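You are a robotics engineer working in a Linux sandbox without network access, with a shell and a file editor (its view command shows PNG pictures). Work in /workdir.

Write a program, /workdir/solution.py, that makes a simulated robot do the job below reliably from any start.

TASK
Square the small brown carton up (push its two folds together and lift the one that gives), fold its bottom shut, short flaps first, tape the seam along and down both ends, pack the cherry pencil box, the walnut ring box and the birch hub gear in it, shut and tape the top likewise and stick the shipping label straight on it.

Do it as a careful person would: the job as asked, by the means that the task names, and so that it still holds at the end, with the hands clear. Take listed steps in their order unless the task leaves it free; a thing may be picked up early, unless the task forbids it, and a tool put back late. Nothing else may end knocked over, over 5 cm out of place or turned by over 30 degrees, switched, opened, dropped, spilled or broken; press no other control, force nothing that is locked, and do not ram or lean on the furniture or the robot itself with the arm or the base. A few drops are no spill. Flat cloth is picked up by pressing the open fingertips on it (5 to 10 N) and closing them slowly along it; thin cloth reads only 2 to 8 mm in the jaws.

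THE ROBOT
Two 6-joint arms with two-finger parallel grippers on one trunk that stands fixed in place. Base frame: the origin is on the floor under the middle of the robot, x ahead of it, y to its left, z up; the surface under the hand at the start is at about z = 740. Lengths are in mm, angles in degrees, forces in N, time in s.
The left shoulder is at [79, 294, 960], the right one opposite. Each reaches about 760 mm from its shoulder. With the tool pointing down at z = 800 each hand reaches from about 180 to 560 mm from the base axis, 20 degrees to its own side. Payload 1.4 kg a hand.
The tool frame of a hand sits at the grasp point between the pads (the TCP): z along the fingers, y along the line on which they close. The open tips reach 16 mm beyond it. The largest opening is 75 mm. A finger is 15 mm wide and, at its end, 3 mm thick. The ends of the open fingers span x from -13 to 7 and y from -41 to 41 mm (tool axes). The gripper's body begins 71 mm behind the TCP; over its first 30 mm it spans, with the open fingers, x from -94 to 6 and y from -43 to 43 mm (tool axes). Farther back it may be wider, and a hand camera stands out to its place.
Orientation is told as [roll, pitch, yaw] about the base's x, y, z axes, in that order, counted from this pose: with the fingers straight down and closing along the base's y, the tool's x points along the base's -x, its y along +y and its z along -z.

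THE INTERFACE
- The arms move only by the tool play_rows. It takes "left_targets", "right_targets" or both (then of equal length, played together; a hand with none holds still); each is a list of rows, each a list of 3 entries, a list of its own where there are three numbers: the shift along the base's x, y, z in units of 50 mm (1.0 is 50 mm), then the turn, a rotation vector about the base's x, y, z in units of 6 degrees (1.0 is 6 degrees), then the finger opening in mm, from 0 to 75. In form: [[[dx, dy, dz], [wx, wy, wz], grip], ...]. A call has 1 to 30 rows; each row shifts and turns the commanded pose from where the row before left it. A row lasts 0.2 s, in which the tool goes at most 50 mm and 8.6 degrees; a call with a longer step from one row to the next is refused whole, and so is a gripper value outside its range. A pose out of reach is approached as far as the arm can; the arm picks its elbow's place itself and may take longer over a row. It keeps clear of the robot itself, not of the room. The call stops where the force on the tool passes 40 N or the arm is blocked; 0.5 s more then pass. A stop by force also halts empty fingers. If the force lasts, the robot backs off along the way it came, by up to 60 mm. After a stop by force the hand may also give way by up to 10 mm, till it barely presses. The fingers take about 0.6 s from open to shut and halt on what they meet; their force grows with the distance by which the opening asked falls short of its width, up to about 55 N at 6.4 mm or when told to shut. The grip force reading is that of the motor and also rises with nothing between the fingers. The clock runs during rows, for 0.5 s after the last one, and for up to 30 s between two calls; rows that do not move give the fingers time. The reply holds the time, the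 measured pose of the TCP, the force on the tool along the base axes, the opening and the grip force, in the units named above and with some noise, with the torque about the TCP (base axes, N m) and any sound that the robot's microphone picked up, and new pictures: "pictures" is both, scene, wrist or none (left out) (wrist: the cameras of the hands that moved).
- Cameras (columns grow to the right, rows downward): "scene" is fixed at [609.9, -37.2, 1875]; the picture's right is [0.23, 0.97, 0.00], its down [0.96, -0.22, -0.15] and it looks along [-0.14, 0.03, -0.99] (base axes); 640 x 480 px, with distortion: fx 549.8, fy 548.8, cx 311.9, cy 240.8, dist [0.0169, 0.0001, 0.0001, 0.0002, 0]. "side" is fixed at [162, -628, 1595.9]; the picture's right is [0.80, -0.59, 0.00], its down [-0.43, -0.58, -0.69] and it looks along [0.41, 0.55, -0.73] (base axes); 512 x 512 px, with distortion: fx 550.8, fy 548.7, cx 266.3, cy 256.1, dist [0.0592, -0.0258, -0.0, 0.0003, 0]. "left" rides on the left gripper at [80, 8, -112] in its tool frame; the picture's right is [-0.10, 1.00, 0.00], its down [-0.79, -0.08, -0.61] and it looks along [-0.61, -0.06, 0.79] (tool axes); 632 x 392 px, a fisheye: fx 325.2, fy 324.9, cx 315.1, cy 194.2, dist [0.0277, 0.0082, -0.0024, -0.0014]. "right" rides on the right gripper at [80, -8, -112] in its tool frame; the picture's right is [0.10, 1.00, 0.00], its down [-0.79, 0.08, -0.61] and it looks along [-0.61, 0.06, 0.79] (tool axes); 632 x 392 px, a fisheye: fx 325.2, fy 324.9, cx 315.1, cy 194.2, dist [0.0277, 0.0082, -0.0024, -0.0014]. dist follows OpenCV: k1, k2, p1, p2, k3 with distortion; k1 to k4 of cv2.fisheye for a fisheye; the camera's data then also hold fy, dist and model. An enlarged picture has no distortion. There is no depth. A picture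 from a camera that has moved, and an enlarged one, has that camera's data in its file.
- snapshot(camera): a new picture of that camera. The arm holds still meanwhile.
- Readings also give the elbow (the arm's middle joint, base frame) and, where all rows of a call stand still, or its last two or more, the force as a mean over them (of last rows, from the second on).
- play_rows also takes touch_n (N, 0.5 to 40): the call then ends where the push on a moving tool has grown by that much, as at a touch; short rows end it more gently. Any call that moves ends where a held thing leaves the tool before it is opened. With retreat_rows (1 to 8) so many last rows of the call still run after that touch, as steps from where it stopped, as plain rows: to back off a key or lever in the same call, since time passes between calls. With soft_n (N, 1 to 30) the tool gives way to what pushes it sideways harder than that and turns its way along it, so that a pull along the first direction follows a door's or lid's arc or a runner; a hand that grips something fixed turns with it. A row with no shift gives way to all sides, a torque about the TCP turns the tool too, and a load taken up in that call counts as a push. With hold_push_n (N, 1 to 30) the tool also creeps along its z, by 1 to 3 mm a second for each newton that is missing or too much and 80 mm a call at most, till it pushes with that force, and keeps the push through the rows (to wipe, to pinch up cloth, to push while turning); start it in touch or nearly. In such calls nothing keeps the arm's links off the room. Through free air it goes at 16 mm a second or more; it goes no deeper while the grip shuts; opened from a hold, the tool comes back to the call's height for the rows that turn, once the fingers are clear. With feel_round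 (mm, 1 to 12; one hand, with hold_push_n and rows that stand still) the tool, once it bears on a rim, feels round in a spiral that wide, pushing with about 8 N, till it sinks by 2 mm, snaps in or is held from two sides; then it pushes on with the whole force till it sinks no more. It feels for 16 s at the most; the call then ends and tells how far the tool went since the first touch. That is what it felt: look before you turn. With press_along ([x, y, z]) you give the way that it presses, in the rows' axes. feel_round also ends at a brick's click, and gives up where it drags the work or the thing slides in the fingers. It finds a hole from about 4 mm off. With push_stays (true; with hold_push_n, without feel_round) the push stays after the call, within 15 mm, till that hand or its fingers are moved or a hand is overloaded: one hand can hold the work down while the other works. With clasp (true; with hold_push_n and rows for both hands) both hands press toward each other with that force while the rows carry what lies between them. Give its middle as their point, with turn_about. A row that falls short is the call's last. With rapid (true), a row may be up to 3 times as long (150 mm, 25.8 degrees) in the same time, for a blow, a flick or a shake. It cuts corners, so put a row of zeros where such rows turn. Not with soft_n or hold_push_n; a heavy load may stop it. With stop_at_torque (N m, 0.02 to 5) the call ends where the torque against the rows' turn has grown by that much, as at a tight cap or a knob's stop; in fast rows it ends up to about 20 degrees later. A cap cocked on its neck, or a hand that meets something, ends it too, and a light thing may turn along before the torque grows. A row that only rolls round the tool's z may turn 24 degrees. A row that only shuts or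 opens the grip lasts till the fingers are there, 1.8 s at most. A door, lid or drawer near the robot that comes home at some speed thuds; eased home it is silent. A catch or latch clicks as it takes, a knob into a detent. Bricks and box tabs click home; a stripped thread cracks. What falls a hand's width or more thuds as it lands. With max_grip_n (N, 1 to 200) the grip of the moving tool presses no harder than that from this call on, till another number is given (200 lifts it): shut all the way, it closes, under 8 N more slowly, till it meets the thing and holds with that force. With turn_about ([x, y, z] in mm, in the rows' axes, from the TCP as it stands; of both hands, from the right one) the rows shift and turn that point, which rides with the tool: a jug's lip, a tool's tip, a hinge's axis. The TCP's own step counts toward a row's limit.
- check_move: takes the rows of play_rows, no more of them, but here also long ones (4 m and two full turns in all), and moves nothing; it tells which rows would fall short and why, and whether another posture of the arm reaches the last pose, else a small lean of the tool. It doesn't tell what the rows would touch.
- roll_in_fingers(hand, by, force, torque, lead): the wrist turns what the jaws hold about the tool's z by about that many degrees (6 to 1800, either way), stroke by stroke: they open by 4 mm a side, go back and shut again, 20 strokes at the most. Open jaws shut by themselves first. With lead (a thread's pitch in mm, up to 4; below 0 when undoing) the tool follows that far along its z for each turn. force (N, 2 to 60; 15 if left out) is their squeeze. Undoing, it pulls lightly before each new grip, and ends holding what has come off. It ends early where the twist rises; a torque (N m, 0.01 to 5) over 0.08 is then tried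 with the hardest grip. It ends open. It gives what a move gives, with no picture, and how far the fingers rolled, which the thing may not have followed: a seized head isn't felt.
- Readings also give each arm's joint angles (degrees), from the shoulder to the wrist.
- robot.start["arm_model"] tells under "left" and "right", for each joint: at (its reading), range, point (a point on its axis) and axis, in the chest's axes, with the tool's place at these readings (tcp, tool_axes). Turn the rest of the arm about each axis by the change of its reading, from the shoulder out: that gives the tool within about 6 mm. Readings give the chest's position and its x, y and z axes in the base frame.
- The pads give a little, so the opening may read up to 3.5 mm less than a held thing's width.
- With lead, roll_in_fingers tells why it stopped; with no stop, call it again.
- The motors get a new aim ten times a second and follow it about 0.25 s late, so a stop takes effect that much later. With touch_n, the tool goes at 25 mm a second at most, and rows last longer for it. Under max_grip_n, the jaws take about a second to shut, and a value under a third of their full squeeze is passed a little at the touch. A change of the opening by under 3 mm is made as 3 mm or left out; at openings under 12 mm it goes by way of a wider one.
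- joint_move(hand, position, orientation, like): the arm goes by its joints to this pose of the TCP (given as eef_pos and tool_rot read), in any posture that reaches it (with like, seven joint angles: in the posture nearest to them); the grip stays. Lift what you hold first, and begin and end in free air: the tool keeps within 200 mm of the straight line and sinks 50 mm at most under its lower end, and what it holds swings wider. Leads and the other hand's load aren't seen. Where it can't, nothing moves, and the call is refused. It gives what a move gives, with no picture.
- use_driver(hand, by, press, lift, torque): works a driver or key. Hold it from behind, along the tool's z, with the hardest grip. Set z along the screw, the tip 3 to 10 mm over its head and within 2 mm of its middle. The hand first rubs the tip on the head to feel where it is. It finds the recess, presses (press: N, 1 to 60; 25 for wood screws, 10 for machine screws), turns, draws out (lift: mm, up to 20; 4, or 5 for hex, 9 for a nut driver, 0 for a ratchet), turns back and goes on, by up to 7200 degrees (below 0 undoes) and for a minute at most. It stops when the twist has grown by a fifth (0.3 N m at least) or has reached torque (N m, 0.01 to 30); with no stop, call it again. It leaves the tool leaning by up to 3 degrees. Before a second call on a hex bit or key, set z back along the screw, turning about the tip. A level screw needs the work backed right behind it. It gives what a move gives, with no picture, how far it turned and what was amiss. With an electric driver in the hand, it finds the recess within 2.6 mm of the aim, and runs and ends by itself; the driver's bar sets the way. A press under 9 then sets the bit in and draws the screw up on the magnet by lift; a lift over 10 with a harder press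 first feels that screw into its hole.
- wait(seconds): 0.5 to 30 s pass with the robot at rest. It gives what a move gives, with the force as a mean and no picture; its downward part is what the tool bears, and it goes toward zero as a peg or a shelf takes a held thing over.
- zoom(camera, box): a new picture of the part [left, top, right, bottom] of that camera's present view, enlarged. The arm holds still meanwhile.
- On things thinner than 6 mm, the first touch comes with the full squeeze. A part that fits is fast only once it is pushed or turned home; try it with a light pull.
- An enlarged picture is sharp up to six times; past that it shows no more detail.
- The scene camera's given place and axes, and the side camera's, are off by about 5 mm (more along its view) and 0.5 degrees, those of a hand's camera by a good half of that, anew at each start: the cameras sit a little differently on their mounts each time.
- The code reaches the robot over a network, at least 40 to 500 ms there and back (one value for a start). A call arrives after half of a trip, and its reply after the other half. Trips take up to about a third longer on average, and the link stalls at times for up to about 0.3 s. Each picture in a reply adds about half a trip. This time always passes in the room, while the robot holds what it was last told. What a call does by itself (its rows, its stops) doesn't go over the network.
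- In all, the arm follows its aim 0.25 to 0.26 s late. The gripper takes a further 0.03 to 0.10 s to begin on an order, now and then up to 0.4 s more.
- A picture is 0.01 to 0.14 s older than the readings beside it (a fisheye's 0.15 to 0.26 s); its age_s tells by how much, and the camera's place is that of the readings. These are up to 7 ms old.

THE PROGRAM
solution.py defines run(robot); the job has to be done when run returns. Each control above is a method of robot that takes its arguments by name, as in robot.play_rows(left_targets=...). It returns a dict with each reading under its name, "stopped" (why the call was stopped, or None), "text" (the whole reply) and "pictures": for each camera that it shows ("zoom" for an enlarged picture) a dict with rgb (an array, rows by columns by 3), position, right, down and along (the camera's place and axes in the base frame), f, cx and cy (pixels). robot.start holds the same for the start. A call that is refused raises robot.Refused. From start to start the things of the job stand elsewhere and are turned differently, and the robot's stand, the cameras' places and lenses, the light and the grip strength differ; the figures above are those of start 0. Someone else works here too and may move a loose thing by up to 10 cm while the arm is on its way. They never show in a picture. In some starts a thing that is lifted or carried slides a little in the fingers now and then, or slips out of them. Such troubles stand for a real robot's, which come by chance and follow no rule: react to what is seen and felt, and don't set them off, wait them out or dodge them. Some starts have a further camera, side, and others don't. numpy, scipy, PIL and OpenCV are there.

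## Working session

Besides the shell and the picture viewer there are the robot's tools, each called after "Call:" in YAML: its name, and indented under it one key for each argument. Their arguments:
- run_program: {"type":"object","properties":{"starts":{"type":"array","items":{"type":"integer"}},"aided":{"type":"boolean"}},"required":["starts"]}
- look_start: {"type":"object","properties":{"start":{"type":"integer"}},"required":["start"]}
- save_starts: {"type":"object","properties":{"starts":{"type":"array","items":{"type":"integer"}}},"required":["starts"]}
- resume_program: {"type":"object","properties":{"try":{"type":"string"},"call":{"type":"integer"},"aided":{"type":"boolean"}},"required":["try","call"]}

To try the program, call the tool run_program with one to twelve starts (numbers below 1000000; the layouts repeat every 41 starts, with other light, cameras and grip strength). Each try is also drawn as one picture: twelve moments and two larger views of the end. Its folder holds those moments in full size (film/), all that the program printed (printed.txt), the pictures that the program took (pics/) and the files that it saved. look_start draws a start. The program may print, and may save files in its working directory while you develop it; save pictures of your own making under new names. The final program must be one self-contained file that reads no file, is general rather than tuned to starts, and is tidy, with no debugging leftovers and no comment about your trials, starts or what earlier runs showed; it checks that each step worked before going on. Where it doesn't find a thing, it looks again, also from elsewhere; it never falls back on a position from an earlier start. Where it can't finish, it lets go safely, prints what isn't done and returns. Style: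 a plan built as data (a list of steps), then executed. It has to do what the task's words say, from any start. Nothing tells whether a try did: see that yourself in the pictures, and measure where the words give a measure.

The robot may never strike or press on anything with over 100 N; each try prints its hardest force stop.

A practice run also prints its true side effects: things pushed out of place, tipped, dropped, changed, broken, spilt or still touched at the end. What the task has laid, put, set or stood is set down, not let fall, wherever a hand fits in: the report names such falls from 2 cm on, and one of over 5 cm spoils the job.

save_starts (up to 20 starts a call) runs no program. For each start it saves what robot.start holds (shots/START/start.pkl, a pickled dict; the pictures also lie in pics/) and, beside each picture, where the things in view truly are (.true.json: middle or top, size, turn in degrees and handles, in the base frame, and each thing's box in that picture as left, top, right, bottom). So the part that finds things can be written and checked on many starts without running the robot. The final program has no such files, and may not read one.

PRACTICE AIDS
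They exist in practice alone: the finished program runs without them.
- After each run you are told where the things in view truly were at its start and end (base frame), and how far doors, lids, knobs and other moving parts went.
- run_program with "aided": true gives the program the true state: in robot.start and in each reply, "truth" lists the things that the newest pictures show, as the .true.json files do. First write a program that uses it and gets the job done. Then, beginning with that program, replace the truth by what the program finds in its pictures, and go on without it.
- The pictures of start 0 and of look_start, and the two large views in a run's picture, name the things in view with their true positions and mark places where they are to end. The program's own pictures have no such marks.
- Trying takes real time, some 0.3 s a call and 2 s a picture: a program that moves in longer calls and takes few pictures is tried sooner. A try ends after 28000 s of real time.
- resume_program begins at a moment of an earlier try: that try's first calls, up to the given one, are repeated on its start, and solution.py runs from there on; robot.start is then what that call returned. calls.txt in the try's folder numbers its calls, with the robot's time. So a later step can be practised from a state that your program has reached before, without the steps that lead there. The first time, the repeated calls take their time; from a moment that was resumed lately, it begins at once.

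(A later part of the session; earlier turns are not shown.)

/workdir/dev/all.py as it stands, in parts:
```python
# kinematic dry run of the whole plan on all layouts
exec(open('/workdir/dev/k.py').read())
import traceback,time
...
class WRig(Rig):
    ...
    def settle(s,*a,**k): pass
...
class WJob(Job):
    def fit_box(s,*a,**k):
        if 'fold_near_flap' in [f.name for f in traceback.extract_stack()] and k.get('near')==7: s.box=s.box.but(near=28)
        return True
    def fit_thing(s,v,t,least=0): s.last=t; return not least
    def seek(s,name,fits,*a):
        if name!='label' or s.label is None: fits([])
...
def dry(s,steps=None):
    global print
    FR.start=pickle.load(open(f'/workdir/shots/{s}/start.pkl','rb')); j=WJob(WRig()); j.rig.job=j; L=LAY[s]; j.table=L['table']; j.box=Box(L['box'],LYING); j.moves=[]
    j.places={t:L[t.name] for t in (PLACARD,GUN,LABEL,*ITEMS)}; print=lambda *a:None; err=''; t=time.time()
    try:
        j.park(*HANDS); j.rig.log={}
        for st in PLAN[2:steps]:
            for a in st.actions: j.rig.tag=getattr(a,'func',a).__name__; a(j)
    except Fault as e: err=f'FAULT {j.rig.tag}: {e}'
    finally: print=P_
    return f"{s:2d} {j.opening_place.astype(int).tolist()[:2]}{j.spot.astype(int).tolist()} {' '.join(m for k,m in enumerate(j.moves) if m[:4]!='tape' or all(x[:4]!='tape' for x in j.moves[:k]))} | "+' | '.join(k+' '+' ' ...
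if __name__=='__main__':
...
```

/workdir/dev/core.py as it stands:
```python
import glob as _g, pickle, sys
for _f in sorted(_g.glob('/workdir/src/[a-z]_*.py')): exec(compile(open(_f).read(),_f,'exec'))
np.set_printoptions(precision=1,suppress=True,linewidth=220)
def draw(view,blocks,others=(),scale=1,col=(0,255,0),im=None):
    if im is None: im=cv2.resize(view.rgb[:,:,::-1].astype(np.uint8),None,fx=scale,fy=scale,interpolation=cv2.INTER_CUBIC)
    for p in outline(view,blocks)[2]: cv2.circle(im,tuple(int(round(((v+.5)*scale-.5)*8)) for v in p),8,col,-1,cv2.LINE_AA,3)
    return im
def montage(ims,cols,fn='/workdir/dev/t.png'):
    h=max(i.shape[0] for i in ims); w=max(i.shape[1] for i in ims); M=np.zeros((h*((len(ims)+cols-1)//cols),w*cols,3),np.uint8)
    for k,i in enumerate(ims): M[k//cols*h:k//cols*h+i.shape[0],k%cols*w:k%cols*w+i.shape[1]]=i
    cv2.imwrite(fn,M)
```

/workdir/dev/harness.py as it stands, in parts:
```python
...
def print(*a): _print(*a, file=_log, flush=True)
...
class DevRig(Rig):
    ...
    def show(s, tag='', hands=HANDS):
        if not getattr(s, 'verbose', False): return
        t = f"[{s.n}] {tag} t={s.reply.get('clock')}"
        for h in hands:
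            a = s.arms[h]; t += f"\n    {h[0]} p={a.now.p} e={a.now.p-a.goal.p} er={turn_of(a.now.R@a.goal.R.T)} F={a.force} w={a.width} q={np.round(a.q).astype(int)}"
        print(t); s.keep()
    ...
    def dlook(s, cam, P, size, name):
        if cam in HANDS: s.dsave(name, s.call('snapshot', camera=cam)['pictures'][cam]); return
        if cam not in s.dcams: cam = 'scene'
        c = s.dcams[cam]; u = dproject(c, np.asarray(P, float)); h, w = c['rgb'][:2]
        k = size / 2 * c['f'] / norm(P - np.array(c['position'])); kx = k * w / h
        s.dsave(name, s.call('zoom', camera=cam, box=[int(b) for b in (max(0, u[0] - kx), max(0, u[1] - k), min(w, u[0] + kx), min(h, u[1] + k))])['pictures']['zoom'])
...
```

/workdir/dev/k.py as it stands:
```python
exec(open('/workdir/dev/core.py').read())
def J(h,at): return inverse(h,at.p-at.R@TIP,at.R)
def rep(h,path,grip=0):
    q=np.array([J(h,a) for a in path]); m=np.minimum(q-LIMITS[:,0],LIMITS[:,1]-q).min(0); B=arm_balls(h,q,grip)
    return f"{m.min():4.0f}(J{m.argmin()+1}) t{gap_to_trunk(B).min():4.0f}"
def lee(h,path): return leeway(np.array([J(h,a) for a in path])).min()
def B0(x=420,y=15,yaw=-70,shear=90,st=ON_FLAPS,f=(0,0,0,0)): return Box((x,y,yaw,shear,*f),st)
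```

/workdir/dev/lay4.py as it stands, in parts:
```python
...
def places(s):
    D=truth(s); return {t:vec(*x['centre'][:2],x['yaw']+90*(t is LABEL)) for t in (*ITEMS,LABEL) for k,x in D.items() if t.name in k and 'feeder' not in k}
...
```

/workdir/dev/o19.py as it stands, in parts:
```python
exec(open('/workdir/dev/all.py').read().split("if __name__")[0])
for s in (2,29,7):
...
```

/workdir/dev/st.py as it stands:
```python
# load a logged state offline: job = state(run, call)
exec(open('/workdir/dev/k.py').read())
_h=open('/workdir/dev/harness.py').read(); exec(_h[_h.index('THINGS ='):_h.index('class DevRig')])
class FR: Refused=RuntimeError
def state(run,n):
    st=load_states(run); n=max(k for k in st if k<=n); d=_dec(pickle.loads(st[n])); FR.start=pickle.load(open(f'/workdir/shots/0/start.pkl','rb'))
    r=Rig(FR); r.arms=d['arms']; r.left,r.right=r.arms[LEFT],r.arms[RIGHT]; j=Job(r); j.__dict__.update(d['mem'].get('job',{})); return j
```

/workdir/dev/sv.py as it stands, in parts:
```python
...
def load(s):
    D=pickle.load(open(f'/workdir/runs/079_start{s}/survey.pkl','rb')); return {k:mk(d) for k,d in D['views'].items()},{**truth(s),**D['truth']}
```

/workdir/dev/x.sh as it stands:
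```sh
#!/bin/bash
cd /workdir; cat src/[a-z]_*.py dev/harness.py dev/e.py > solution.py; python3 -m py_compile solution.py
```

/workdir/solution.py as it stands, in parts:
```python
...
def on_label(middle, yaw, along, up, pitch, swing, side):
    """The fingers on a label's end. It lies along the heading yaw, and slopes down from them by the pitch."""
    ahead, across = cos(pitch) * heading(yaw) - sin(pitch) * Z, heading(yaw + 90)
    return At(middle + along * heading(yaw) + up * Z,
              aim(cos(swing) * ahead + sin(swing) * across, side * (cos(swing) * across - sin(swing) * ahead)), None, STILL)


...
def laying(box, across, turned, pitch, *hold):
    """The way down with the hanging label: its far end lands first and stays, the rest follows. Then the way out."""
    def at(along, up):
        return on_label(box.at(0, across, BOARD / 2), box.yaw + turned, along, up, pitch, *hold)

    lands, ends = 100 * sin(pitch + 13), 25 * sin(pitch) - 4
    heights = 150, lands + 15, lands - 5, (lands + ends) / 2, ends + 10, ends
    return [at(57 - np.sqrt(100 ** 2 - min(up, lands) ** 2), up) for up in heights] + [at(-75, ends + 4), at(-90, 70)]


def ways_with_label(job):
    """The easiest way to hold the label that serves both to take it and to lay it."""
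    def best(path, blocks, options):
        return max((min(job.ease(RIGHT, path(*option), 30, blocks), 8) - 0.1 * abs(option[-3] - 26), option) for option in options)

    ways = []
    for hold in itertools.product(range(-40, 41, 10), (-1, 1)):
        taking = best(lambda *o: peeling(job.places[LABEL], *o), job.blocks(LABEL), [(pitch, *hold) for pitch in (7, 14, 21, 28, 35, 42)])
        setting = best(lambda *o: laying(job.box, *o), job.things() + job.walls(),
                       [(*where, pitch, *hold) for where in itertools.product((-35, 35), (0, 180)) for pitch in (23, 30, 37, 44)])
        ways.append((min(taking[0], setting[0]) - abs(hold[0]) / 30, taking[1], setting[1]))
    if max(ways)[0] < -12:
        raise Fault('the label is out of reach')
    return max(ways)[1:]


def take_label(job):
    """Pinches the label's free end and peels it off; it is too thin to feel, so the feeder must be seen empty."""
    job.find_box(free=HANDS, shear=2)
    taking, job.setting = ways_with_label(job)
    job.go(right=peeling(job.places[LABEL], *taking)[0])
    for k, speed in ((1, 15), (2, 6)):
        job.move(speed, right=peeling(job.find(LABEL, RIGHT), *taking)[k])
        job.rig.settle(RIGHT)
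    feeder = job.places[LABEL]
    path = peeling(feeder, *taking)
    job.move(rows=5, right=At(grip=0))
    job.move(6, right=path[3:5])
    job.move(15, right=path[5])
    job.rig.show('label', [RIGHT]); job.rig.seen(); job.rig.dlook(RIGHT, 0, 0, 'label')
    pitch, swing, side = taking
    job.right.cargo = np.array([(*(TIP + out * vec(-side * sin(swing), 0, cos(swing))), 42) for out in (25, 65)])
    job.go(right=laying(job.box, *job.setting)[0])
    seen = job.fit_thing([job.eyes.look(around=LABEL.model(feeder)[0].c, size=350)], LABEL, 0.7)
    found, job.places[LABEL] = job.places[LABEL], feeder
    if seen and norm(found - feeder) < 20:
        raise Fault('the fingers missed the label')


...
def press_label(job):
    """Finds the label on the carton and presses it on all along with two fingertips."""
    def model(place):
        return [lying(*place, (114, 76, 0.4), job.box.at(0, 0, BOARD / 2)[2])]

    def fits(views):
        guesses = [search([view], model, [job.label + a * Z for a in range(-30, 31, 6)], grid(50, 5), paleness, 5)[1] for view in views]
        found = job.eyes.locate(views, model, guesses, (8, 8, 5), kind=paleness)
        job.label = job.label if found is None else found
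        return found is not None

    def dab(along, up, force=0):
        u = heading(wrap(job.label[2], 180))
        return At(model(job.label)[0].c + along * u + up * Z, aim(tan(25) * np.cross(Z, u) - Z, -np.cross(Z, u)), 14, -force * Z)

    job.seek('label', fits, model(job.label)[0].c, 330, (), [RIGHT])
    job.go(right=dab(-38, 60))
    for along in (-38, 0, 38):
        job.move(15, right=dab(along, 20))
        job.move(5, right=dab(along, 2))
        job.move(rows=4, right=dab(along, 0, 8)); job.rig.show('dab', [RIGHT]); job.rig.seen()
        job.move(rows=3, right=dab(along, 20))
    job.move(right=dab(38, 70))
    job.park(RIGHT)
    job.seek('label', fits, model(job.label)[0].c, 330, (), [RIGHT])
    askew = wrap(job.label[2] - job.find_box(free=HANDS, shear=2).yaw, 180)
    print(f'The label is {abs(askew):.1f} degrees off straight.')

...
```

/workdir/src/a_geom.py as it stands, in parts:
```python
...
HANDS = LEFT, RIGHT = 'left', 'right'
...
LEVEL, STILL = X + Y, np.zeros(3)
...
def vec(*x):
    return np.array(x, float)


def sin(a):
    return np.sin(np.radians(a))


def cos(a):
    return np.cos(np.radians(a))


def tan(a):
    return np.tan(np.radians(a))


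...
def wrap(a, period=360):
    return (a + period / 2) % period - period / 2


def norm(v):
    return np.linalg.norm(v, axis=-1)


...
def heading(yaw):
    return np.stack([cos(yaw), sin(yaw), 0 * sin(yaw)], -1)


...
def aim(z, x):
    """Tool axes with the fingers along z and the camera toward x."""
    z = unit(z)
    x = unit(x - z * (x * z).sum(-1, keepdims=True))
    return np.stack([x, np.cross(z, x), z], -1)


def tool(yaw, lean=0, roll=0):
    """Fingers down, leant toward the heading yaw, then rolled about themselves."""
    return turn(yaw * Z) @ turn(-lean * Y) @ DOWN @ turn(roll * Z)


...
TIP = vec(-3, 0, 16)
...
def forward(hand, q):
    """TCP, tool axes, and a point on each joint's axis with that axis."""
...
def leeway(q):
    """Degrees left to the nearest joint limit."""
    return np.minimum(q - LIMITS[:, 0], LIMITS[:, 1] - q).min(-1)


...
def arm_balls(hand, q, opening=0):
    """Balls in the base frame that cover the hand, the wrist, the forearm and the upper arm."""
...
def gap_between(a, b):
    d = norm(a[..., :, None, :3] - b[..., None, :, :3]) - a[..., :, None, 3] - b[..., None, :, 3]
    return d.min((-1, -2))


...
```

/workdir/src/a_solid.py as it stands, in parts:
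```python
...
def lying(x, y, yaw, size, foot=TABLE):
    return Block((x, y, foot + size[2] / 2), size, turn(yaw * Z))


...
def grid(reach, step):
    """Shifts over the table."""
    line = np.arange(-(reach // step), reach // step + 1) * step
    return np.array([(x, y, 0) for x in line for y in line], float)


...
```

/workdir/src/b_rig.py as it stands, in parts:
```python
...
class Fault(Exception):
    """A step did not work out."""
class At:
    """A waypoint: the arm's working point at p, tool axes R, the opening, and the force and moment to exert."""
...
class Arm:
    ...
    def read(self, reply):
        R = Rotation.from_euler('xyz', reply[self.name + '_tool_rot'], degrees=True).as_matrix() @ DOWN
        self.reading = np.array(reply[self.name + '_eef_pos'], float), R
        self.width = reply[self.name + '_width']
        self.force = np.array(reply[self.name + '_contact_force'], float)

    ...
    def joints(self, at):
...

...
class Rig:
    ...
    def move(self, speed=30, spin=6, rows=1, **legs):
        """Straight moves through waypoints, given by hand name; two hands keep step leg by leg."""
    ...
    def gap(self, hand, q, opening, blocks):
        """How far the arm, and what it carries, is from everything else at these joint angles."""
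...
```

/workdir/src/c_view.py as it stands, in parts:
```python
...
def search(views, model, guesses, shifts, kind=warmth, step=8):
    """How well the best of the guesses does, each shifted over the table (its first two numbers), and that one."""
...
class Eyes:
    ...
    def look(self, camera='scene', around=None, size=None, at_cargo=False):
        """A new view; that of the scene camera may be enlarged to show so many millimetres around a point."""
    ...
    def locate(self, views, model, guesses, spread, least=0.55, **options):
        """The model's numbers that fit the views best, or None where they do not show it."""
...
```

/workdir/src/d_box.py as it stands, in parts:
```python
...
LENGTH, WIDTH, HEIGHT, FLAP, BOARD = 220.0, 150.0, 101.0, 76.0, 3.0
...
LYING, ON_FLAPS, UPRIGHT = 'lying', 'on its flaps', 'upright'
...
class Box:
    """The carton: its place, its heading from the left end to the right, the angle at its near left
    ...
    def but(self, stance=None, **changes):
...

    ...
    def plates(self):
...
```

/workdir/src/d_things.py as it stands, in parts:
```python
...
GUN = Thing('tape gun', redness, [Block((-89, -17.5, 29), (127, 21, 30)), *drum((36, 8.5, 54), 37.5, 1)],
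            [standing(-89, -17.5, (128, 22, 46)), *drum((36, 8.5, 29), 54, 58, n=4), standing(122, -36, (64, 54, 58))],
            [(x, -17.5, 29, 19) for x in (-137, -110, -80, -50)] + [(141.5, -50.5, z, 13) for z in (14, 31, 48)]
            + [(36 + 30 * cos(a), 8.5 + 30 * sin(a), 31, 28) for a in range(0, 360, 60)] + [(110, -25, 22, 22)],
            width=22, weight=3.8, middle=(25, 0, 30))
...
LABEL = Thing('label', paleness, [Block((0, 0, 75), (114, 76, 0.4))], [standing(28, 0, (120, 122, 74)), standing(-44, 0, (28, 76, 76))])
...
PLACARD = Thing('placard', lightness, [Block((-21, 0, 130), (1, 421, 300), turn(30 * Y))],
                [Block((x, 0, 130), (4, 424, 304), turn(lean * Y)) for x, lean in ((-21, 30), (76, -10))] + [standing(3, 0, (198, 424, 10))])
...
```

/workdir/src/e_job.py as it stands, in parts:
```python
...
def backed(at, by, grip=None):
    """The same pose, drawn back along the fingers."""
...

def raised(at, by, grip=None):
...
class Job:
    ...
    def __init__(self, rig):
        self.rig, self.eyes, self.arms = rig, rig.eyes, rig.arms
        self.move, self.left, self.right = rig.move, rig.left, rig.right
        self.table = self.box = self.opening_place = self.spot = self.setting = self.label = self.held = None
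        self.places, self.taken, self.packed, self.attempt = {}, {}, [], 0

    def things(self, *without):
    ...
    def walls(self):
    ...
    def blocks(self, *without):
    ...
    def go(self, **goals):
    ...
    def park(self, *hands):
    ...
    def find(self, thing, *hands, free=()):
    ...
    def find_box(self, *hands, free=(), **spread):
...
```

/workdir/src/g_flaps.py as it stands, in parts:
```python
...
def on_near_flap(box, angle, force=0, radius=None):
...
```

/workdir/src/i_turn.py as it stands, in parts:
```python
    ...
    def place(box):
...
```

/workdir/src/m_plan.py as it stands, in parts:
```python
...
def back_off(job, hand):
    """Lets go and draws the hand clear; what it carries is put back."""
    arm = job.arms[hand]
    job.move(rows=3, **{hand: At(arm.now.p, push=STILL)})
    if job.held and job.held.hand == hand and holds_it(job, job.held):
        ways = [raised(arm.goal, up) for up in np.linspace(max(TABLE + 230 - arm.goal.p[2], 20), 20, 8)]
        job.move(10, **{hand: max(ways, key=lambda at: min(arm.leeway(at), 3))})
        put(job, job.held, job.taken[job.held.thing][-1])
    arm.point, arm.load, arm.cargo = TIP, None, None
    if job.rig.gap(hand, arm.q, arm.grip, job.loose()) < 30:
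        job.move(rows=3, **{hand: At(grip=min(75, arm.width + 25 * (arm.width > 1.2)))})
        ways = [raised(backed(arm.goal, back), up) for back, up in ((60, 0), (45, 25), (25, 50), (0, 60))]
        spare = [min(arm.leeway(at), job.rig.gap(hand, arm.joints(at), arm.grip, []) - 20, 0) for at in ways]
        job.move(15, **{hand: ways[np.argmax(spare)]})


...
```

```bash
cd /workdir; cat > src/k_label.py <<'E'

# ----------------------------------------------------------------------------- the label

def on_label(middle, yaw, along, up, grip, pitch, swing, side):
    """The fingers on a label's end. It lies along the heading yaw, and slopes down from them by the pitch."""
    ahead, across = cos(pitch) * heading(yaw) - sin(pitch) * Z, heading(yaw + 90)
    return At(middle + along * heading(yaw) + up * Z,
              aim(cos(swing) * ahead + sin(swing) * across, side * (cos(swing) * across - sin(swing) * ahead)), grip, STILL)


def peeling(place, pitch, *hold):
    """The way to the label's free end on the feeder, up with that end as the shutting fingers bend it, and off."""
    def at(along, up, grip, steeper=0):
        return on_label(LABEL.model(place)[0].c, place[2], along, up, grip, pitch + steeper, *hold)

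    bending = [at(-19 - 25 * cos(t * pitch), 25 * sin(t * pitch), grip) for t, grip in ((0, 34), (0.5, 24), (1, 14))]
    return [backed(at(-44, 25, 34, 7), 60), backed(bending[0], 35), *bending, at(-34, 30, 0, 7), at(-18, 65, 0, 17), at(-18, 130, 0, 17)]


def laying(box, across, turned, pitch, *hold):
    """The way down with the hanging label: its far end lands first and stays, the rest follows. Then the way out."""
    def at(along, up, grip):
        return on_label(box.at(0, across, BOARD / 2), box.yaw + turned, along, up, grip, pitch, *hold)

    lands, ends = 100 * sin(pitch + 13), 25 * sin(pitch) - 4
    heights = 150, lands + 15, lands - 5, (lands + ends) / 2, ends + 10, ends
    return [at(57 - np.sqrt(100 ** 2 - min(up, lands) ** 2), up, 0) for up in heights] + [at(-88, ends + 4, 10), at(-95, 70, 10)]


def pinning(box, across, turned, up=0, push=STILL):
    """The left fingertips on the label's far half."""
    return At(box.at(0, across + 12, BOARD / 2 + 5 + up) + 22 * heading(box.yaw + turned), tool(-85, 45, -30), 0, push)


def way_to_take(job, hold):
    """How easily the label is taken by this hold, and at which pitch."""
    return max((min(job.ease(RIGHT, peeling(job.places[LABEL], pitch, *hold), 30, job.blocks(LABEL)), 8) - 0.1 * abs(pitch - 26), pitch)
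               for pitch in range(7, 43, 7))


def way_to_lay(job, hold):
    """How easily the label is laid by this hold, and on which flap, which way round and at which pitch."""
    def ease(across, turned, pitch):
        path, pin = laying(job.box, across, turned, pitch, *hold), pinning(job.box, across, turned)
        apart = gap_between(arm_balls(RIGHT, job.right.joints(path[5]), 10), arm_balls(LEFT, job.left.joints(pin), 0))
        return min(job.ease(RIGHT, path, 30, job.things() + job.walls()), apart - 25, 8) - 0.1 * abs(pitch - 26)

    return max((ease(*way), way) for way in itertools.product((-35, 35), (0, 180), (23, 30, 37, 44)))


def label_on_feeder(job):
    feeder = job.places[LABEL]
    seen = job.fit_thing([job.eyes.look(around=LABEL.model(feeder)[0].c, size=350)], LABEL, 0.7)
    found, job.places[LABEL] = job.places[LABEL], feeder
    return seen and norm(found - feeder) < 20


def carry_label(job):
    """Brings the label over the carton; returns on which flap, which way round and at which pitch to lay it."""
    swing, side = hold = job.label_hold
    way = way_to_lay(job, hold)[1]
    job.right.cargo = np.array([(*(TIP + out * vec(-side * sin(swing), 0, cos(swing))), 42) for out in (25, 65)])
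    job.go(right=laying(job.box, *way, *hold)[0])
    return way


def take_label(job):
    """Pinches the label's free end and peels it off; it is too thin to feel, so the feeder must be seen empty."""
    if job.label_hold and job.right.width < 1.2 and not label_on_feeder(job):
        return
    job.find_box(free=HANDS, shear=2)
    ease, hold = max((min(way_to_take(job, hold)[0], way_to_lay(job, hold)[0]) - abs(hold[0]) / 30, hold)
                     for hold in itertools.product(range(-50, 51, 10), (-1, 1)))
    if ease < -12:
        raise Fault('the label is out of reach')
    pitch = way_to_take(job, hold)[1]
    job.go(right=peeling(job.places[LABEL], pitch, *hold)[0])
    for k, speed in ((1, 15), (2, 6)):
        job.move(speed, right=peeling(job.find(LABEL, RIGHT), pitch, *hold)[k])
        job.rig.settle(RIGHT)
    path, job.label_hold = peeling(job.places[LABEL], pitch, *hold), hold
    job.move(3, rows=3, right=path[3:5])
    job.move(rows=5, right=At(grip=0)); job.rig.show('label pinched', [RIGHT])
    job.move(6, right=path[5:7])
    job.move(15, right=path[7])
    job.rig.show('label', [RIGHT]); job.rig.seen(); job.rig.dlook(RIGHT, 0, 0, 'label')
    carry_label(job)
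    if label_on_feeder(job):
        raise Fault('the fingers missed the label')


def lay_label(job):
    """The glue clings to the lower finger, so the left hand pins the label down while the right draws away."""
    for _ in range(3):
        across, turned, pitch = carry_label(job)
        before = job.box
        box = job.find_box(RIGHT, shear=2)
        if norm(box.middle - before.middle) < 30:
            break
    path = laying(box, across, turned, pitch, *job.label_hold)
    job.move(10, right=path[1])
    job.rig.settle(RIGHT)
    job.move(5, right=path[2:6])
    job.right.cargo, job.label = None, vec(*box.at(0, across)[:2], box.yaw)
    job.go(left=pinning(box, across, turned, 50))
    job.move(10, left=pinning(box, across, turned, 3))
    job.move(rows=4, left=pinning(box, across, turned, 0, -12 * Z)); job.rig.show('pinned'); job.rig.seen(); job.rig.dlook('side', box.at(), 330, 'pinned')
    job.move(rows=4, right=raised(path[5], 3, 10))
    job.move(4, right=path[6]); job.rig.show('out'); job.rig.seen(); job.rig.dlook('side', box.at(), 330, 'out')
    job.move(10, right=path[7])
    job.move(rows=3, left=At(push=STILL))
    job.move(15, left=pinning(box, across, turned, 50))
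    job.park(*HANDS)
    find_label(job)


def label_on_top(job, place):
    return [lying(*place, (114, 76, 0.4), job.box.at(0, 0, BOARD / 2)[2])]


def find_label(job):
    model = partial(label_on_top, job)

    def fits(views):
        guesses = [search([view], model, [job.label + a * Z for a in range(-30, 31, 6)], grid(80, 5), paleness, 5)[1] for view in views]
        found = job.eyes.locate(views, model, guesses, (8, 8, 5), kind=paleness)
        job.label = job.label if found is None else found
        return found is not None

    job.seek('label', fits, model(job.label)[0].c, 360, (), [RIGHT])


def press_label(job):
    """Presses the label on all along with two fingertips, and measures how straight it lies."""
    def dab(along, up, force=0):
        u = heading(wrap(job.label[2], 180))
        return At(label_on_top(job, job.label)[0].c + along * u + up * Z,
                  aim(tan(25) * np.cross(Z, u) - Z, -np.cross(Z, u)), 14, -force * Z)

    if job.attempt:
        find_label(job)
    job.go(right=dab(-38, 60))
    for along in (-38, 0, 38):
        job.move(15, right=dab(along, 20))
        job.move(5, right=dab(along, 2))
        job.move(rows=4, right=dab(along, 0, 8)); job.rig.show('dab', [RIGHT]); job.rig.seen()
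        job.move(rows=3, right=dab(along, 20))
    job.move(right=dab(38, 70))
    job.park(RIGHT)
    find_label(job)
    askew = wrap(job.label[2] - job.find_box(free=HANDS, shear=2).yaw, 180)
    print(f'The label is {abs(askew):.1f} degrees off straight.')
E
python3 - <<'E'
p='src/e_job.py'; s=open(p).read()
s=s.replace("self.spot = self.setting = self.label = self.held = None","self.spot = self.label_hold = self.label = self.held = None")
open(p,'w').write(s)
p='src/m_plan.py'; s=open(p).read()
s=s.replace("At(grip=min(75, arm.width + 25 * (arm.width > 1.2)))","At(grip=min(75, arm.width + 25) * (arm.width > 1.2))")
open(p,'w').write(s)
p='dev/all.py'; s=open(p).read()
s=s.replace("""    return f"{s:2d} {j.opening""","""    if j.label_hold: err+=f' LBL {j.label_hold} {way_to_take(j,j.label_hold)[0]:.0f},{way_to_take(j,j.label_hold)[1]} {way_to_lay(j,j.label_hold)[0]:.0f},{way_to_lay(j,j.label_hold)[1]}'
    return f"{s:2d} {j.opening""")
s=s.replace("""k.get('near')==7: s.box=s.box.but(near=28)""","""k.get('near')==7: s.box=s.box.but(near=28); s.right.q=s.right.joints(on_near_flap(s.box,28)); s.right.reading=forward(RIGHT,s.right.q)[:2]""")
open(p,'w').write(s)
E
bash dev/x.sh; time python3 dev/all.py | cut -c1-400 | sed 's/^\(..\)[^|]*|/\1 |/'
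```

```text
 0 | lay_label fore=36  LBL (30, -1) 8,28 8,(35, 0, 23)
 1 |   LBL (-40, 1) 7,35 7,(35, 180, 37)
 2 | lay_label fore=31  LBL (30, -1) 6,42 8,(35, 0, 23)
 3 |   LBL (40, -1) 8,28 8,(35, 0, 23)
 4 | make_room l:wall=6  LBL (-50, 1) 8,28 8,(35, 180, 30)
 5 | make_room l:wall=8 | pack l:wall=8  LBL (-40, 1) 6,42 6,(35, 180, 44)
 6 |   LBL (-50, 1) 8,28 8,(35, 180, 30)
 7 | make_room ltrunk=7  LBL (40, -1) 8,28 8,(35, 0, 23)
 8 |   LBL (-50, 1) 7,35 8,(35, 180, 30)
 9 | lay_label fore=36  LBL (30, -1) 8,28 8,(35, 0, 23)
10 |   LBL (20, -1) -5,7 3,(-35, 0, 30)
11 | lay_label fore=36  LBL (30, -1) 8,28 8,(35, 0, 23)
12 | make_room l:wall=9 | turn_gun r:labe=3  LBL (-50, 1) 8,28 8,(35, 180, 30)
13 | make_room lJ4=-23 FAULT make_room: reach
14 | make_room l:ring=7 | lay_label fore=36  LBL (30, -1) 8,28 8,(35, 0, 23)
15 | turn_gun r:labe=0  LBL (40, -1) 5,42 8,(35, 0, 23)
16 |   LBL (-50, 1) -1,42 8,(35, 180, 30)
17 | lay_label fore=36  LBL (30, -1) 8,28 8,(35, 0, 23)
18 |   LBL (20, -1) 5,21 3,(-35, 0, 30)
19 | lay_label fore=36  LBL (30, -1) 8,28 8,(35, 0, 23)
20 | make_room l:penc=8  LBL (-40, 1) 6,42 6,(35, 180, 44)
21 | return_gun rtrunk=10  LBL (-50, 1) 8,28 8,(35, 180, 30)
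22 |   LBL (20, -1) 8,28 3,(-35, 0, 30)
23 |   LBL (-40, 1) 1,28 7,(35, 180, 37)
24 | pack l:penc=8  LBL (20, -1) -2,21 3,(-35, 0, 30)
25 | make_room l:penc=5 | stand_on_flaps C:plac=9  LBL (40, -1) 7,35 8,(35, 0, 23)
26 | lay_label fore=36  LBL (30, -1) 4,42 8,(35, 0, 23)
27 | make_room l:ring=7 l:penc=8 | lay_label fore=36  LBL (30, -1) 8,28 8,(35, 0, 23)
28 |   LBL (-50, 1) 7,35 8,(35, 180, 30)
29 |   LBL (20, -1) 6,42 3,(-35, 0, 30)
30 | lay_label fore=36  LBL (30, -1) 8,28 8,(35, 0, 23)
31 |   LBL (-50, 1) 7,35 8,(35, 180, 30)
32 |   LBL (-40, 1) 8,28 6,(35, 180, 44)
33 | make_room l:wall=6 | turn_gun r:labe=1  LBL (-40, 1) 7,35 7,(35, 180, 37)
34 | return_gun rtrunk=9  LBL (20, -1) 8,28 3,(-35, 0, 30)
35 | lay_label fore=36  LBL (30, -1) 8,21 8,(35, 0, 23)
36 |   LBL (-50, 1) 8,28 8,(35, 180, 30)
37 |   LBL (-50, 1) 8,28 8,(35, 180, 30)
38 |   LBL (-40, 1) 8,28 6,(35, 180, 44)
39 | lay_label fore=36  LBL (30, -1) 8,21 8,(35, 0, 23)
real	2m34.055s
user	5m2.193s
sys	0m1.048s
```

```bash
cd /workdir; cat > dev/lb4.py <<'E'
exec(open('/workdir/dev/k.py').read())
def forearm_gap(a,b): return np.minimum(gap_between(a[...,:33,:],b[...,33:,:]),gap_between(a[...,30:,:],b))
for bx in ((432,-55,-39),(405,-35,-50),(440,-70,-30)):
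  box=Box((*bx,90,90,90,90,90),UPRIGHT); print(bx)
  for hold,ways in (((20,-1),0),((30,-1),0),((40,-1),0),((50,-1),0),((-30,1),180),((-40,1),180),((-50,1),180)):
    o=''
    for across in (-35,35):
      for pitch in (23,30,37,44):
        path=laying(box,across,ways,pitch,*hold); pin=pinning(box,across,ways)
        R=arm_balls(RIGHT,np.array([J(RIGHT,a) for a in path[5:]]),10); L=arm_balls(LEFT,J(LEFT,pin),0)
        o+=f' | {across} {pitch}: l{lee(RIGHT,path):3.0f} g{gap_between(R,L).min():3.0f} f{forearm_gap(R,L[None]).min():3.0f}'
    print(hold,o, 'left',rep(LEFT,[pin]))
E
python3 dev/lb4.py
```

```text
(432, -55, -39)
(20, -1)  | -35 23: l 20 g 28 f 56 | -35 30: l 26 g 29 f 50 | -35 37: l 33 g 28 f 28 | -35 44: l 40 g 11 f 11 | 35 23: l 20 g 28 f 36 | 35 30: l 27 g 27 f 27 | 35 37: l 34 g  7 f  7 | 35 44: l 40 g-11 f-11 left   52(J5) t  74
(30, -1)  | -35 23: l 21 g 43 f 67 | -35 30: l 27 g 41 f 55 | -35 37: l 34 g 39 f 41 | -35 44: l 41 g 31 f 31 | 35 23: l 23 g 37 f 37 | 35 30: l 29 g 28 f 28 | 35 37: l 35 g 13 f 13 | 35 44: l 42 g  2 f  2 left   52(J5) t  74
(40, -1)  | -35 23: l 26 g 44 f 91 | -35 30: l 31 g 41 f 79 | -35 37: l 35 g 39 f 70 | -35 44: l 36 g 37 f 62 | 35 23: l 29 g 44 f 63 | 35 30: l 34 g 41 f 51 | 35 37: l 40 g 39 f 40 | 35 44: l 46 g 34 f 34 left   52(J5) t  74
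(50, -1)  | -35 23: l 16 g 44 f120 | -35 30: l 25 g 41 f110 | -35 37: l 25 g 39 f101 | -35 44: l 26 g 38 f 94 | 35 23: l 27 g 44 f 95 | 35 30: l 37 g 41 f 85 | 35 37: l 42 g 39 f 77 | 35 44: l 43 g 38 f 73 left   52(J5) t  74
(-30, 1)  | -35 23: l-51 g 60 f176 | -35 30: l-37 g 59 f171 | -35 37: l-24 g 58 f161 | -35 44: l -5 g 57 f152 | 35 23: l-57 g 60 f173 | 35 30: l-43 g 58 f167 | 35 37: l-31 g 58 f159 | 35 44: l-20 g 57 f151 left   51(J5) t  71
(-40, 1)  | -35 23: l-16 g 60 f180 | -35 30: l  0 g 59 f171 | -35 37: l 12 g 58 f163 | -35 44: l 21 g 57 f156 | 35 23: l-17 g 60 f177 | 35 30: l -9 g 59 f169 | 35 37: l  9 g 58 f162 | 35 44: l 20 g 57 f156 left   51(J5) t  71
(-50, 1)  | -35 23: l 13 g 59 f178 | -35 30: l 17 g 58 f172 | -35 37: l 21 g 58 f166 | -35 44: l 26 g 57 f160 | 35 23: l 14 g 59 f180 | 35 30: l 18 g 58 f174 | 35 37: l 23 g 58 f168 | 35 44: l 28 g 57 f162 left   51(J5) t  71
(405, -35, -50)
(20, -1)  | -35 23: l -3 g  0 f 10 | -35 30: l  7 g -1 f  2 | -35 37: l 14 g-10 f-10 | -35 44: l 20 g-10 f-10 | 35 23: l-19 g -3 f -3 | 35 30: l -4 g-19 f-19 | 35 37: l  5 g-34 f-34 | 35 44: l 12 g-37 f-37 left   52(J5) t  73
(30, -1)  | -35 23: l 18 g 18 f 41 | -35 30: l 24 g 17 f 36 | -35 37: l 30 g 19 f 34 | -35 44: l 36 g 24 f 27 | 35 23: l 18 g 18 f 22 | 35 30: l 24 g 15 f 15 | 35 37: l 30 g 10 f 10 | 35 44: l 37 g  5 f  5 left   52(J5) t  73
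(40, -1)  | -35 23: l 16 g 36 f 52 | -35 30: l 22 g 35 f 47 | -35 37: l 28 g 35 f 49 | -35 44: l 34 g 33 f 39 | 35 23: l 19 g 31 f 31 | 35 30: l 24 g 30 f 30 | 35 37: l 30 g 23 f 23 | 35 44: l 36 g  9 f  9 left   52(J5) t  73
(50, -1)  | -35 23: l 19 g 40 f 78 | -35 30: l 24 g 37 f 77 | -35 37: l 29 g 35 f 72 | -35 44: l 35 g 33 f 62 | 35 23: l 24 g 40 f 53 | 35 30: l 28 g 37 f 51 | 35 37: l 33 g 35 f 42 | 35 44: l 38 g 33 f 34 left   52(J5) t  73
(-30, 1)  | -35 23: l 10 g 61 f179 | -35 30: l 19 g 60 f171 | -35 37: l 26 g 59 f163 | -35 44: l 31 g 58 f154 | 35 23: l 12 g 61 f178 | 35 30: l 19 g 60 f171 | 35 37: l 25 g 59 f164 | 35 44: l 29 g 58 f155 left   51(J5) t  70
(-40, 1)  | -35 23: l 16 g 60 f182 | -35 30: l 21 g 59 f176 | -35 37: l 27 g 58 f169 | -35 44: l 32 g 57 f160 | 35 23: l 17 g 60 f184 | 35 30: l 23 g 59 f177 | 35 37: l 28 g 58 f171 | 35 44: l 34 g 57 f162 left   51(J5) t  70
(-50, 1)  | -35 23: l 16 g 60 f189 | -35 30: l 21 g 59 f183 | -35 37: l 26 g 58 f177 | -35 44: l 32 g 57 f169 | 35 23: l 20 g 60 f188 | 35 30: l 25 g 59 f182 | 35 37: l 30 g 58 f174 | 35 44: l 35 g 57 f165 left   51(J5) t  70
(440, -70, -30)
(20, -1)  | -35 23: l 23 g 47 f 69 | -35 30: l 30 g 44 f 53 | -35 37: l 37 g 40 f 40 | -35 44: l 44 g 31 f 31 | 35 23: l 24 g 44 f 44 | 35 30: l 30 g 31 f 31 | 35 37: l 37 g 16 f 16 | 35 44: l 45 g  5 f  5 left   52(J5) t  75
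(30, -1)  | -35 23: l 28 g 47 f 94 | -35 30: l 32 g 45 f 81 | -35 37: l 35 g 43 f 72 | -35 44: l 37 g 41 f 62 | 35 23: l 30 g 47 f 69 | 35 30: l 35 g 45 f 55 | 35 37: l 42 g 43 f 44 | 35 44: l 49 g 37 f 37 left   52(J5) t  75
(40, -1)  | -35 23: l 20 g 47 f125 | -35 30: l 23 g 45 f116 | -35 37: l 25 g 43 f106 | -35 44: l 27 g 41 f 97 | 35 23: l 32 g 47 f101 | 35 30: l 40 g 45 f 89 | 35 37: l 42 g 43 f 81 | 35 44: l 44 g 41 f 76 left   52(J5) t  75
(50, -1)  | -35 23: l  3 g 47 f141 | -35 30: l 16 g 45 f133 | -35 37: l 16 g 43 f124 | -35 44: l 18 g 41 f117 | 35 23: l 17 g 47 f126 | 35 30: l 27 g 45 f118 | 35 37: l 33 g 43 f111 | 35 44: l 34 g 41 f106 left   52(J5) t  75
(-30, 1)  | -35 23: l-81 g 51 f154 | -35 30: l-67 g 53 f151 | -35 37: l-54 g 58 f147 | -35 44: l-41 g 57 f151 | 35 23: l-91 g 82 f162 | 35 30: l-76 g 68 f164 | 35 37: l-61 g 57 f158 | 35 44: l-48 g 54 f149 left   52(J5) t  72
(-40, 1)  | -35 23: l-61 g 59 f166 | -35 30: l-47 g 58 f168 | -35 37: l-33 g 57 f163 | -35 44: l-20 g 57 f154 | 35 23: l-63 g 54 f171 | 35 30: l-47 g 56 f167 | 35 37: l-33 g 57 f160 | 35 44: l-21 g 57 f152 left   52(J5) t  72
(-50, 1)  | -35 23: l-34 g 59 f180 | -35 30: l-15 g 58 f171 | -35 37: l  3 g 57 f163 | -35 44: l 15 g 56 f156 | 35 23: l-19 g 59 f175 | 35 30: l-11 g 58 f168 | 35 37: l -2 g 57 f162 | 35 44: l 20 g 56 f156 left   52(J5) t  72
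```

```bash
cd /workdir; cat > dev/lb5.py <<'E'
exec(open('/workdir/dev/st.py').read())
LAY=pickle.load(open('/workdir/dev/lay.pkl','rb'))
j=state('097_start44',700)
for a in j.arms.values(): a.error=0*a.error; a.point=TIP
H=[(s,-1) for s in (20,30,40,50)]+[(s,1) for s in (-20,-30,-40,-50,-60)]
print(H)
for s in range(40):
    L=LAY[s]; j.table=L['table']; j.places={t:L[t.name] for t in (PLACARD,GUN,LABEL)}
    j.box=Box((432,-55,-39,90,90,90,90,90),UPRIGHT)
    print(s,L[LABEL.name].astype(int),' '.join(f'{e:4.0f}/{p:2d}' for e,p in (way_to_take(j,h) for h in H)))
E
python3 dev/lb5.py
```

```text
[(20, -1), (30, -1), (40, -1), (50, -1), (-20, 1), (-30, 1), (-40, 1), (-50, 1), (-60, 1)]
0 [ 649 -378  -26]    8/28    8/28    8/28    8/28   -1/ 7  -55/ 7  -79/42  -99/ 7 -114/21
1 [ 529 -356   20]  -76/ 7  -90/42 -106/ 7  -91/ 7    8/28    7/35    7/35    7/35    7/35
2 [ 506 -244  -20]    7/35    6/42    5/42    6/42  -79/42  -93/42 -106/14  -87/ 7  -89/21
3 [ 536 -362  -22]    7/28    7/35    8/28    8/28  -13/35  -59/ 7  -82/42 -101/42  -94/ 7
4 [ 619 -450   12]  -56/ 7  -82/42  -97/42 -108/21    8/28    8/28    8/28    8/28    8/28
5 [ 509 -378   24]  -90/42 -105/42  -98/ 7  -87/14    8/28    7/35    6/42    5/42    6/42
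6 [ 740 -427    1]    4/21   -3/21  -14/14  -70/ 7    8/28    8/28    8/28    8/28    8/21
7 [ 526 -303  -10]    7/35    7/35    8/28   -1/21   -6/42  -54/14  -74/42  -93/42 -108/21
8 [ 689 -297   25]  -18/14  -66/ 7  -92/35 -108/14    8/28    8/28    8/28    7/35   -7/42
9 [ 538 -456  -32]    8/28    8/28    8/28    7/35   -3/14  -12/ 7  -78/42  -90/ 7  -99/ 7
10 [ 621 -342   15]   -5/ 7  -58/ 7  -83/42 -102/42    8/28    8/28  -11/42  -20/42  -31/42
11 [ 646 -441  -13]    8/28    8/28    2/21  -10/21    8/28    8/28    6/14    1/ 7  -66/ 7
12 [ 537 -467   -4]  -12/35  -56/ 7  -81/42  -99/42   -7/42   -7/42   -7/42   -7/42   -7/42
13 [  51 -570  -20]  -65/14  -69/21  -75/28  -84/35  -11/42  -28/42  -45/42  -58/35  -76/42
14 [ 678 -480  -23]    8/28    8/28    8/28    8/21    8/21    5/14    2/ 7  -56/ 7  -92/35
15 [ 485 -312  -16]    4/42    3/42    5/42    2/28  -58/21  -73/42  -89/42 -106/ 7  -86/ 7
16 [ 451 -416    7]  -77/42  -92/42 -108/ 7  -89/ 7    2/42   -2/42   -3/42   -1/42    4/42
17 [ 557 -389  -12]    8/28    8/28   -0/21  -12/ 7    8/28    1/28  -12/35  -65/ 7  -92/42
18 [ 596 -261   12]    5/21   -2/14  -10/ 7  -80/42    6/42  -24/42  -31/14  -40/35  -55/21
19 [ 575 -403  -26]    8/28    8/28    8/28    8/28   -6/21  -10/ 7  -78/42  -88/ 7 -100/ 7
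20 [ 490 -383    0]   -7/21  -64/42  -81/42  -99/42    6/42    6/42    6/42   -4/28  -68/42
21 [ 653 -371   18]  -36/ 7  -71/ 7  -92/42 -108/14    8/28    8/28    8/28    8/28    8/28
22 [ 590 -333    0]    8/28    2/21  -10/21  -65/ 7    7/35   -8/42  -24/14  -42/42  -71/ 7
23 [ 522 -313   16]  -56/14  -74/42  -90/42 -108/14    7/35    6/42    7/35  -11/42  -48/42
24 [ 609 -320   11]   -2/21  -10/14  -67/ 7  -90/42    8/28   -7/42  -24/42  -38/14  -40/42
25 [ 578 -269  -26]   -4/42    6/42    7/35    7/35  -73/ 7  -90/42 -107/42 -100/14 -123/21
26 [ 471 -317   -9]    1/42    4/42   -4/28  -64/42   -3/28  -59/42  -76/42  -78/ 7 -106/21
27 [ 711 -433  -27]    8/28    8/28    8/28    8/28    4/ 7   -1/ 7  -57/ 7  -91/28 -121/21
28 [ 539 -474    7]  -66/ 7  -87/42 -103/42  -95/ 7    7/35    8/28    7/35    7/35    7/35
29 [ 509 -252    6]    6/42    1/28  -12/21  -73/42    6/42  -24/42  -31/21  -73/42  -82/ 7
30 [ 641 -355  -13]    8/28    8/28    8/28    7/14    6/21    2/14  -30/14  -72/ 7  -88/ 7
31 [ 510 -322   15]  -59/14  -76/42  -92/42 -106/14    6/42    6/42    6/42    7/35  -32/42
32 [ 643 -340    2]    8/21    2/21   -6/14  -63/ 7    8/28    7/35    8/28    3/21  -51/21
33 [ 516 -470    3]  -60/ 7  -83/42  -99/42 -102/ 7    7/35    7/35    7/35    7/35    7/35
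34 [ 593 -303    4]    8/28    1/21  -11/21  -69/ 7    6/42  -24/42  -47/14  -27/28  -64/ 7
35 [ 695 -389   -6]    8/28    8/21    6/ 7   -1/ 7    8/28    8/28    8/21    2/14  -44/ 7
36 [ 698 -463   20]  -66/ 7  -95/28 -109/21 -141/14    8/28    8/28    8/28    8/28    8/28
37 [ 741 -390   39] -100/28 -124/21 -141/21 -169/21    1/21    8/28    8/28    8/28    8/28
38 [ 570 -446   -8]    4/21   -2/14  -12/ 7  -81/42    8/28    8/28    8/28    3/21   -7/ 7
39 [ 772 -398  -17]    8/21    8/21    8/21    7/14    7/14    6/ 7    1/ 7  -67/ 7 -106/14
```

```bash
cd /workdir; cat > dev/lb6.py <<'E'
exec(open('/workdir/dev/k.py').read())
def forearm_gap(a,b): return np.minimum(gap_between(a[...,:33,:],b[...,33:,:]),gap_between(a[...,30:,:],b))
def pin(box,across,turned,hd,lean,roll,al,ac,up=0): return At(box.at(0, across + ac, BOARD / 2 + 5 + up) + al * heading(box.yaw + turned), tool(hd,lean,roll), 0)
boxes=[Box((*bx,90,90,90,90,90),UPRIGHT) for bx in ((432,-55,-39),(405,-35,-50),(440,-70,-30),(432,-55,-50),(402,-45,-40))]
for hold,turned,across,pitch in (((20,-1),0,-35,30),((-50,1),180,35,30)):
  res=[]
  Rs=[arm_balls(RIGHT,np.array([J(RIGHT,a) for a in laying(b,across,turned,pitch,*hold)[5:]]),10) for b in boxes]
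  for o in itertools.product(range(-140,-59,10),(30,40,50,58),(-90,-60,-30,0,30),(22,38),(12,25)):
    v=[]
    for b,R in zip(boxes,Rs):
        q=np.array([J(LEFT,pin(b,across,turned,*o,up)) for up in (0,50)]); L=arm_balls(LEFT,q[0],0)
        v.append((leeway(q).min(),gap_between(R,L).min(),forearm_gap(R,L[None]).min(),min(p.gap(L[2:]) for p in b.plates())))
    v=np.array(v).min(0); res.append((min(v[0]+15,v[1],v[2]-20,v[3]*4+25),o,v))
  print(hold)
  for r in sorted(res,key=lambda r:-r[0])[:12]: print('  ',r)
E
python3 dev/lb6.py
```

```text
(20, -1)
   (np.float64(-12.325091974136427), (-90, 58, -60, 22, 25), array([40.1, -8.3,  7.7,  5.9]))
   (np.float64(-15.969917995814157), (-90, 50, -60, 22, 25), array([ 45.2, -12.7,   4. ,   8.7]))
   (np.float64(-16.646291369097654), (-90, 50, -90, 22, 25), array([ 46. , -16.6,   4.5,   6.4]))
   (np.float64(-16.993676367986225), (-90, 58, -30, 22, 25), array([41.3,  3. ,  3. , -5.6]))
   (np.float64(-17.277794885916393), (-100, 58, 0, 22, 25), array([35.8,  2.7,  2.7, 11. ]))
   (np.float64(-17.52561895193992), (-110, 58, 30, 22, 25), array([17.4,  2.5,  2.5,  8.7]))
   (np.float64(-17.8006190968761), (-80, 58, -60, 22, 25), array([ 47.6, -17.8,   3.9,   5.9]))
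   (np.float64(-17.95253860490871), (-100, 58, 30, 22, 25), array([35. ,  2. ,  2. ,  8.7]))
   (np.float64(-18.48154128444382), (-90, 58, -60, 22, 12), array([ 41.1, -18. ,   1.5,   5.9]))
   (np.float64(-18.580902785000134), (-90, 58, 0, 22, 25), array([42.3,  1.4,  1.4,  3.8]))
   (np.float64(-18.805130990707994), (-100, 58, -30, 22, 25), array([35.2,  1.2,  1.2, -5.6]))
   (np.float64(-18.895260156676727), (-80, 50, -90, 38, 25), array([ 52.4, -17.5,   1.1,   6.4]))
(-50, 1)
   (np.float64(75.7903003784976), (-60, 40, -30, 38, 25), array([ 60.8,  76.7, 189.9,  13.9]))
   (np.float64(75.0251824600584), (-70, 40, 0, 38, 25), array([ 60. ,  77. , 182.7,  15.6]))
   (np.float64(74.21304334145171), (-60, 40, 0, 38, 25), array([ 59.2,  77.5, 181.3,  15.6]))
   (np.float64(73.71857068431805), (-70, 40, -30, 38, 12), array([ 59.8,  73.7, 178.8,  13.9]))
   (np.float64(73.53776013852195), (-60, 40, 0, 38, 12), array([ 58.7,  73.5, 173.9,  15.6]))
   (np.float64(73.45940833349971), (-60, 40, -30, 38, 12), array([ 60. ,  73.5, 181.9,  13.9]))
   (np.float64(73.39951782416844), (-70, 40, -30, 38, 25), array([ 58.4,  77.1, 187.1,  13.9]))
   (np.float64(72.97246820685037), (-70, 40, 0, 38, 12), array([ 61.3,  73. , 175.3,  15.6]))
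   (np.float64(72.22656335038309), (-70, 40, 30, 38, 12), array([ 57.2,  72.4, 177. ,  13.9]))
   (np.float64(72.06141624866451), (-70, 40, -60, 38, 25), array([ 58.8,  76.5, 202.6,  11.8]))
   (np.float64(72.0614162486645), (-70, 40, -60, 38, 12), array([ 60.2,  73. , 193.4,  11.8]))
   (np.float64(72.0614162486645), (-60, 40, -60, 38, 12), array([ 58.7,  72.9, 201.9,  11.8]))
```

```bash
cd /workdir; sed -i 's/^boxes=.*/boxes=[Box((*bx,90,90,90,90,90),UPRIGHT) for bx in ((432,-55,-43),(405,-35,-43),(440,-70,-36),(402,-45,-40))]/; s/^for hold,turned,across,pitch in .*/for hold,turned,across,pitch in (((20,-1),0,-35,23),((20,-1),0,-35,30),((30,-1),0,-35,23),((40,-1),0,-35,23)):/; s/(22,38),(12,25)/(5,22,38),(12,25)/; s/\[:12\]/[:6]/' dev/lb6.py; python3 dev/lb6.py | sed 's/np.float64//'; for s in 44 51 55 61 69 77 72; do grep -A12 "take the label" runs/097_start$s/log.txt | grep "fit True" | head -1 | cut -c1-60; done
```

```text
(20, -1)
   ((26.75899480194218), (-100, 58, 30, 5, 25), array([34.1, 29.4, 46.8,  8.7]))
   ((26.595459520288358), (-90, 58, -30, 5, 25), array([40.8, 38. , 46.6,  0.8]))
   ((24.543099308778764), (-100, 50, 30, 5, 25), array([32.2, 28.1, 44.5, 11.2]))
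   ((23.65896331403694), (-90, 58, 0, 22, 25), array([42.2, 42.8, 43.7, 11. ]))
   ((23.602648154946237), (-100, 58, 0, 5, 25), array([35.4, 38. , 43.6, 11. ]))
   ((22.76998087741697), (-90, 50, -30, 5, 25), array([47.6, 38.3, 42.8, 11.2]))
(20, -1)
   ((24.07422182145092), (-90, 58, -30, 5, 25), array([40.8, 33.5, 44.1,  0.8]))
   ((23.998177107857316), (-100, 58, 0, 5, 25), array([35.4, 36.8, 44. , 11. ]))
   ((23.685148941916864), (-110, 58, 30, 5, 25), array([16. , 27.9, 43.7,  8.7]))
   ((22.138299085973358), (-100, 58, 0, 22, 25), array([35.6, 42.1, 42.1, 11. ]))
   ((21.95855204416982), (-100, 58, -30, 5, 25), array([34.8, 39.7, 42. ,  7.3]))
   ((21.731743030461658), (-100, 58, 30, 5, 25), array([34.1, 21.7, 42.1,  8.7]))
(30, -1)
   ((43.382192648761404), (-90, 58, 0, 22, 25), array([42.2, 43.4, 64.9, 11. ]))
   ((41.18393917857341), (-90, 50, 0, 22, 25), array([48.9, 44.6, 61.2, 13.3]))
   ((40.80346159505888), (-80, 50, 0, 38, 25), array([56.2, 50.5, 60.8, 10.6]))
   ((40.38828287482721), (-90, 50, 30, 38, 25), array([46.5, 46.4, 60.4, 11.2]))
   ((40.15506817245583), (-80, 50, 0, 38, 12), array([57.3, 42.6, 60.2,  5.6]))
   ((39.859531384468596), (-90, 50, 30, 38, 12), array([48.2, 43.2, 59.9, 11.2]))
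(40, -1)
   ((54.868621847274056), (-80, 50, -30, 38, 25), array([53.1, 56.6, 74.9, 11.2]))
   ((53.76570103105814), (-90, 58, 0, 38, 25), array([42.5, 53.8, 77.3, 11. ]))
   ((52.472322214052724), (-90, 50, 0, 38, 25), array([48. , 55.5, 72.5, 13.3]))
   ((50.74393977790618), (-100, 58, 0, 38, 25), array([35.8, 59.8, 70.7, 11. ]))
   ((50.69669752364605), (-80, 50, 0, 38, 25), array([56.2, 50.7, 76.1, 10.6]))
   ((50.473614050440545), (-90, 50, -30, 22, 25), array([47.9, 50.5, 74.9, 11.2]))
[761] fit True [425.3 -51.1 -39.6 91.7 90 89.9 88.6 89.1] d=
[752] fit True [428.4 -68.4 -41 87.8 90 89.9 90 87.9] d=[-0 
[687] fit True [434.8 -53.5 -38.8 91.1 90 89.9 89.9 88.8] d=
[669] fit True [433.6 -51.5 -40.9 91.2 90 90 89.3 87.4] d=[0
[723] fit True [431.3 -53 -40.3 92 90 90 89 88.9] d=[0 -0 0 
[761] fit True [419 -69.6 -43.2 92.5 89.9 89.9 88.9 89.3] d=
[739] fit True [432.3 -44.7 -41.1 90.9 86.6 88.9 82.6 87.7] 
```

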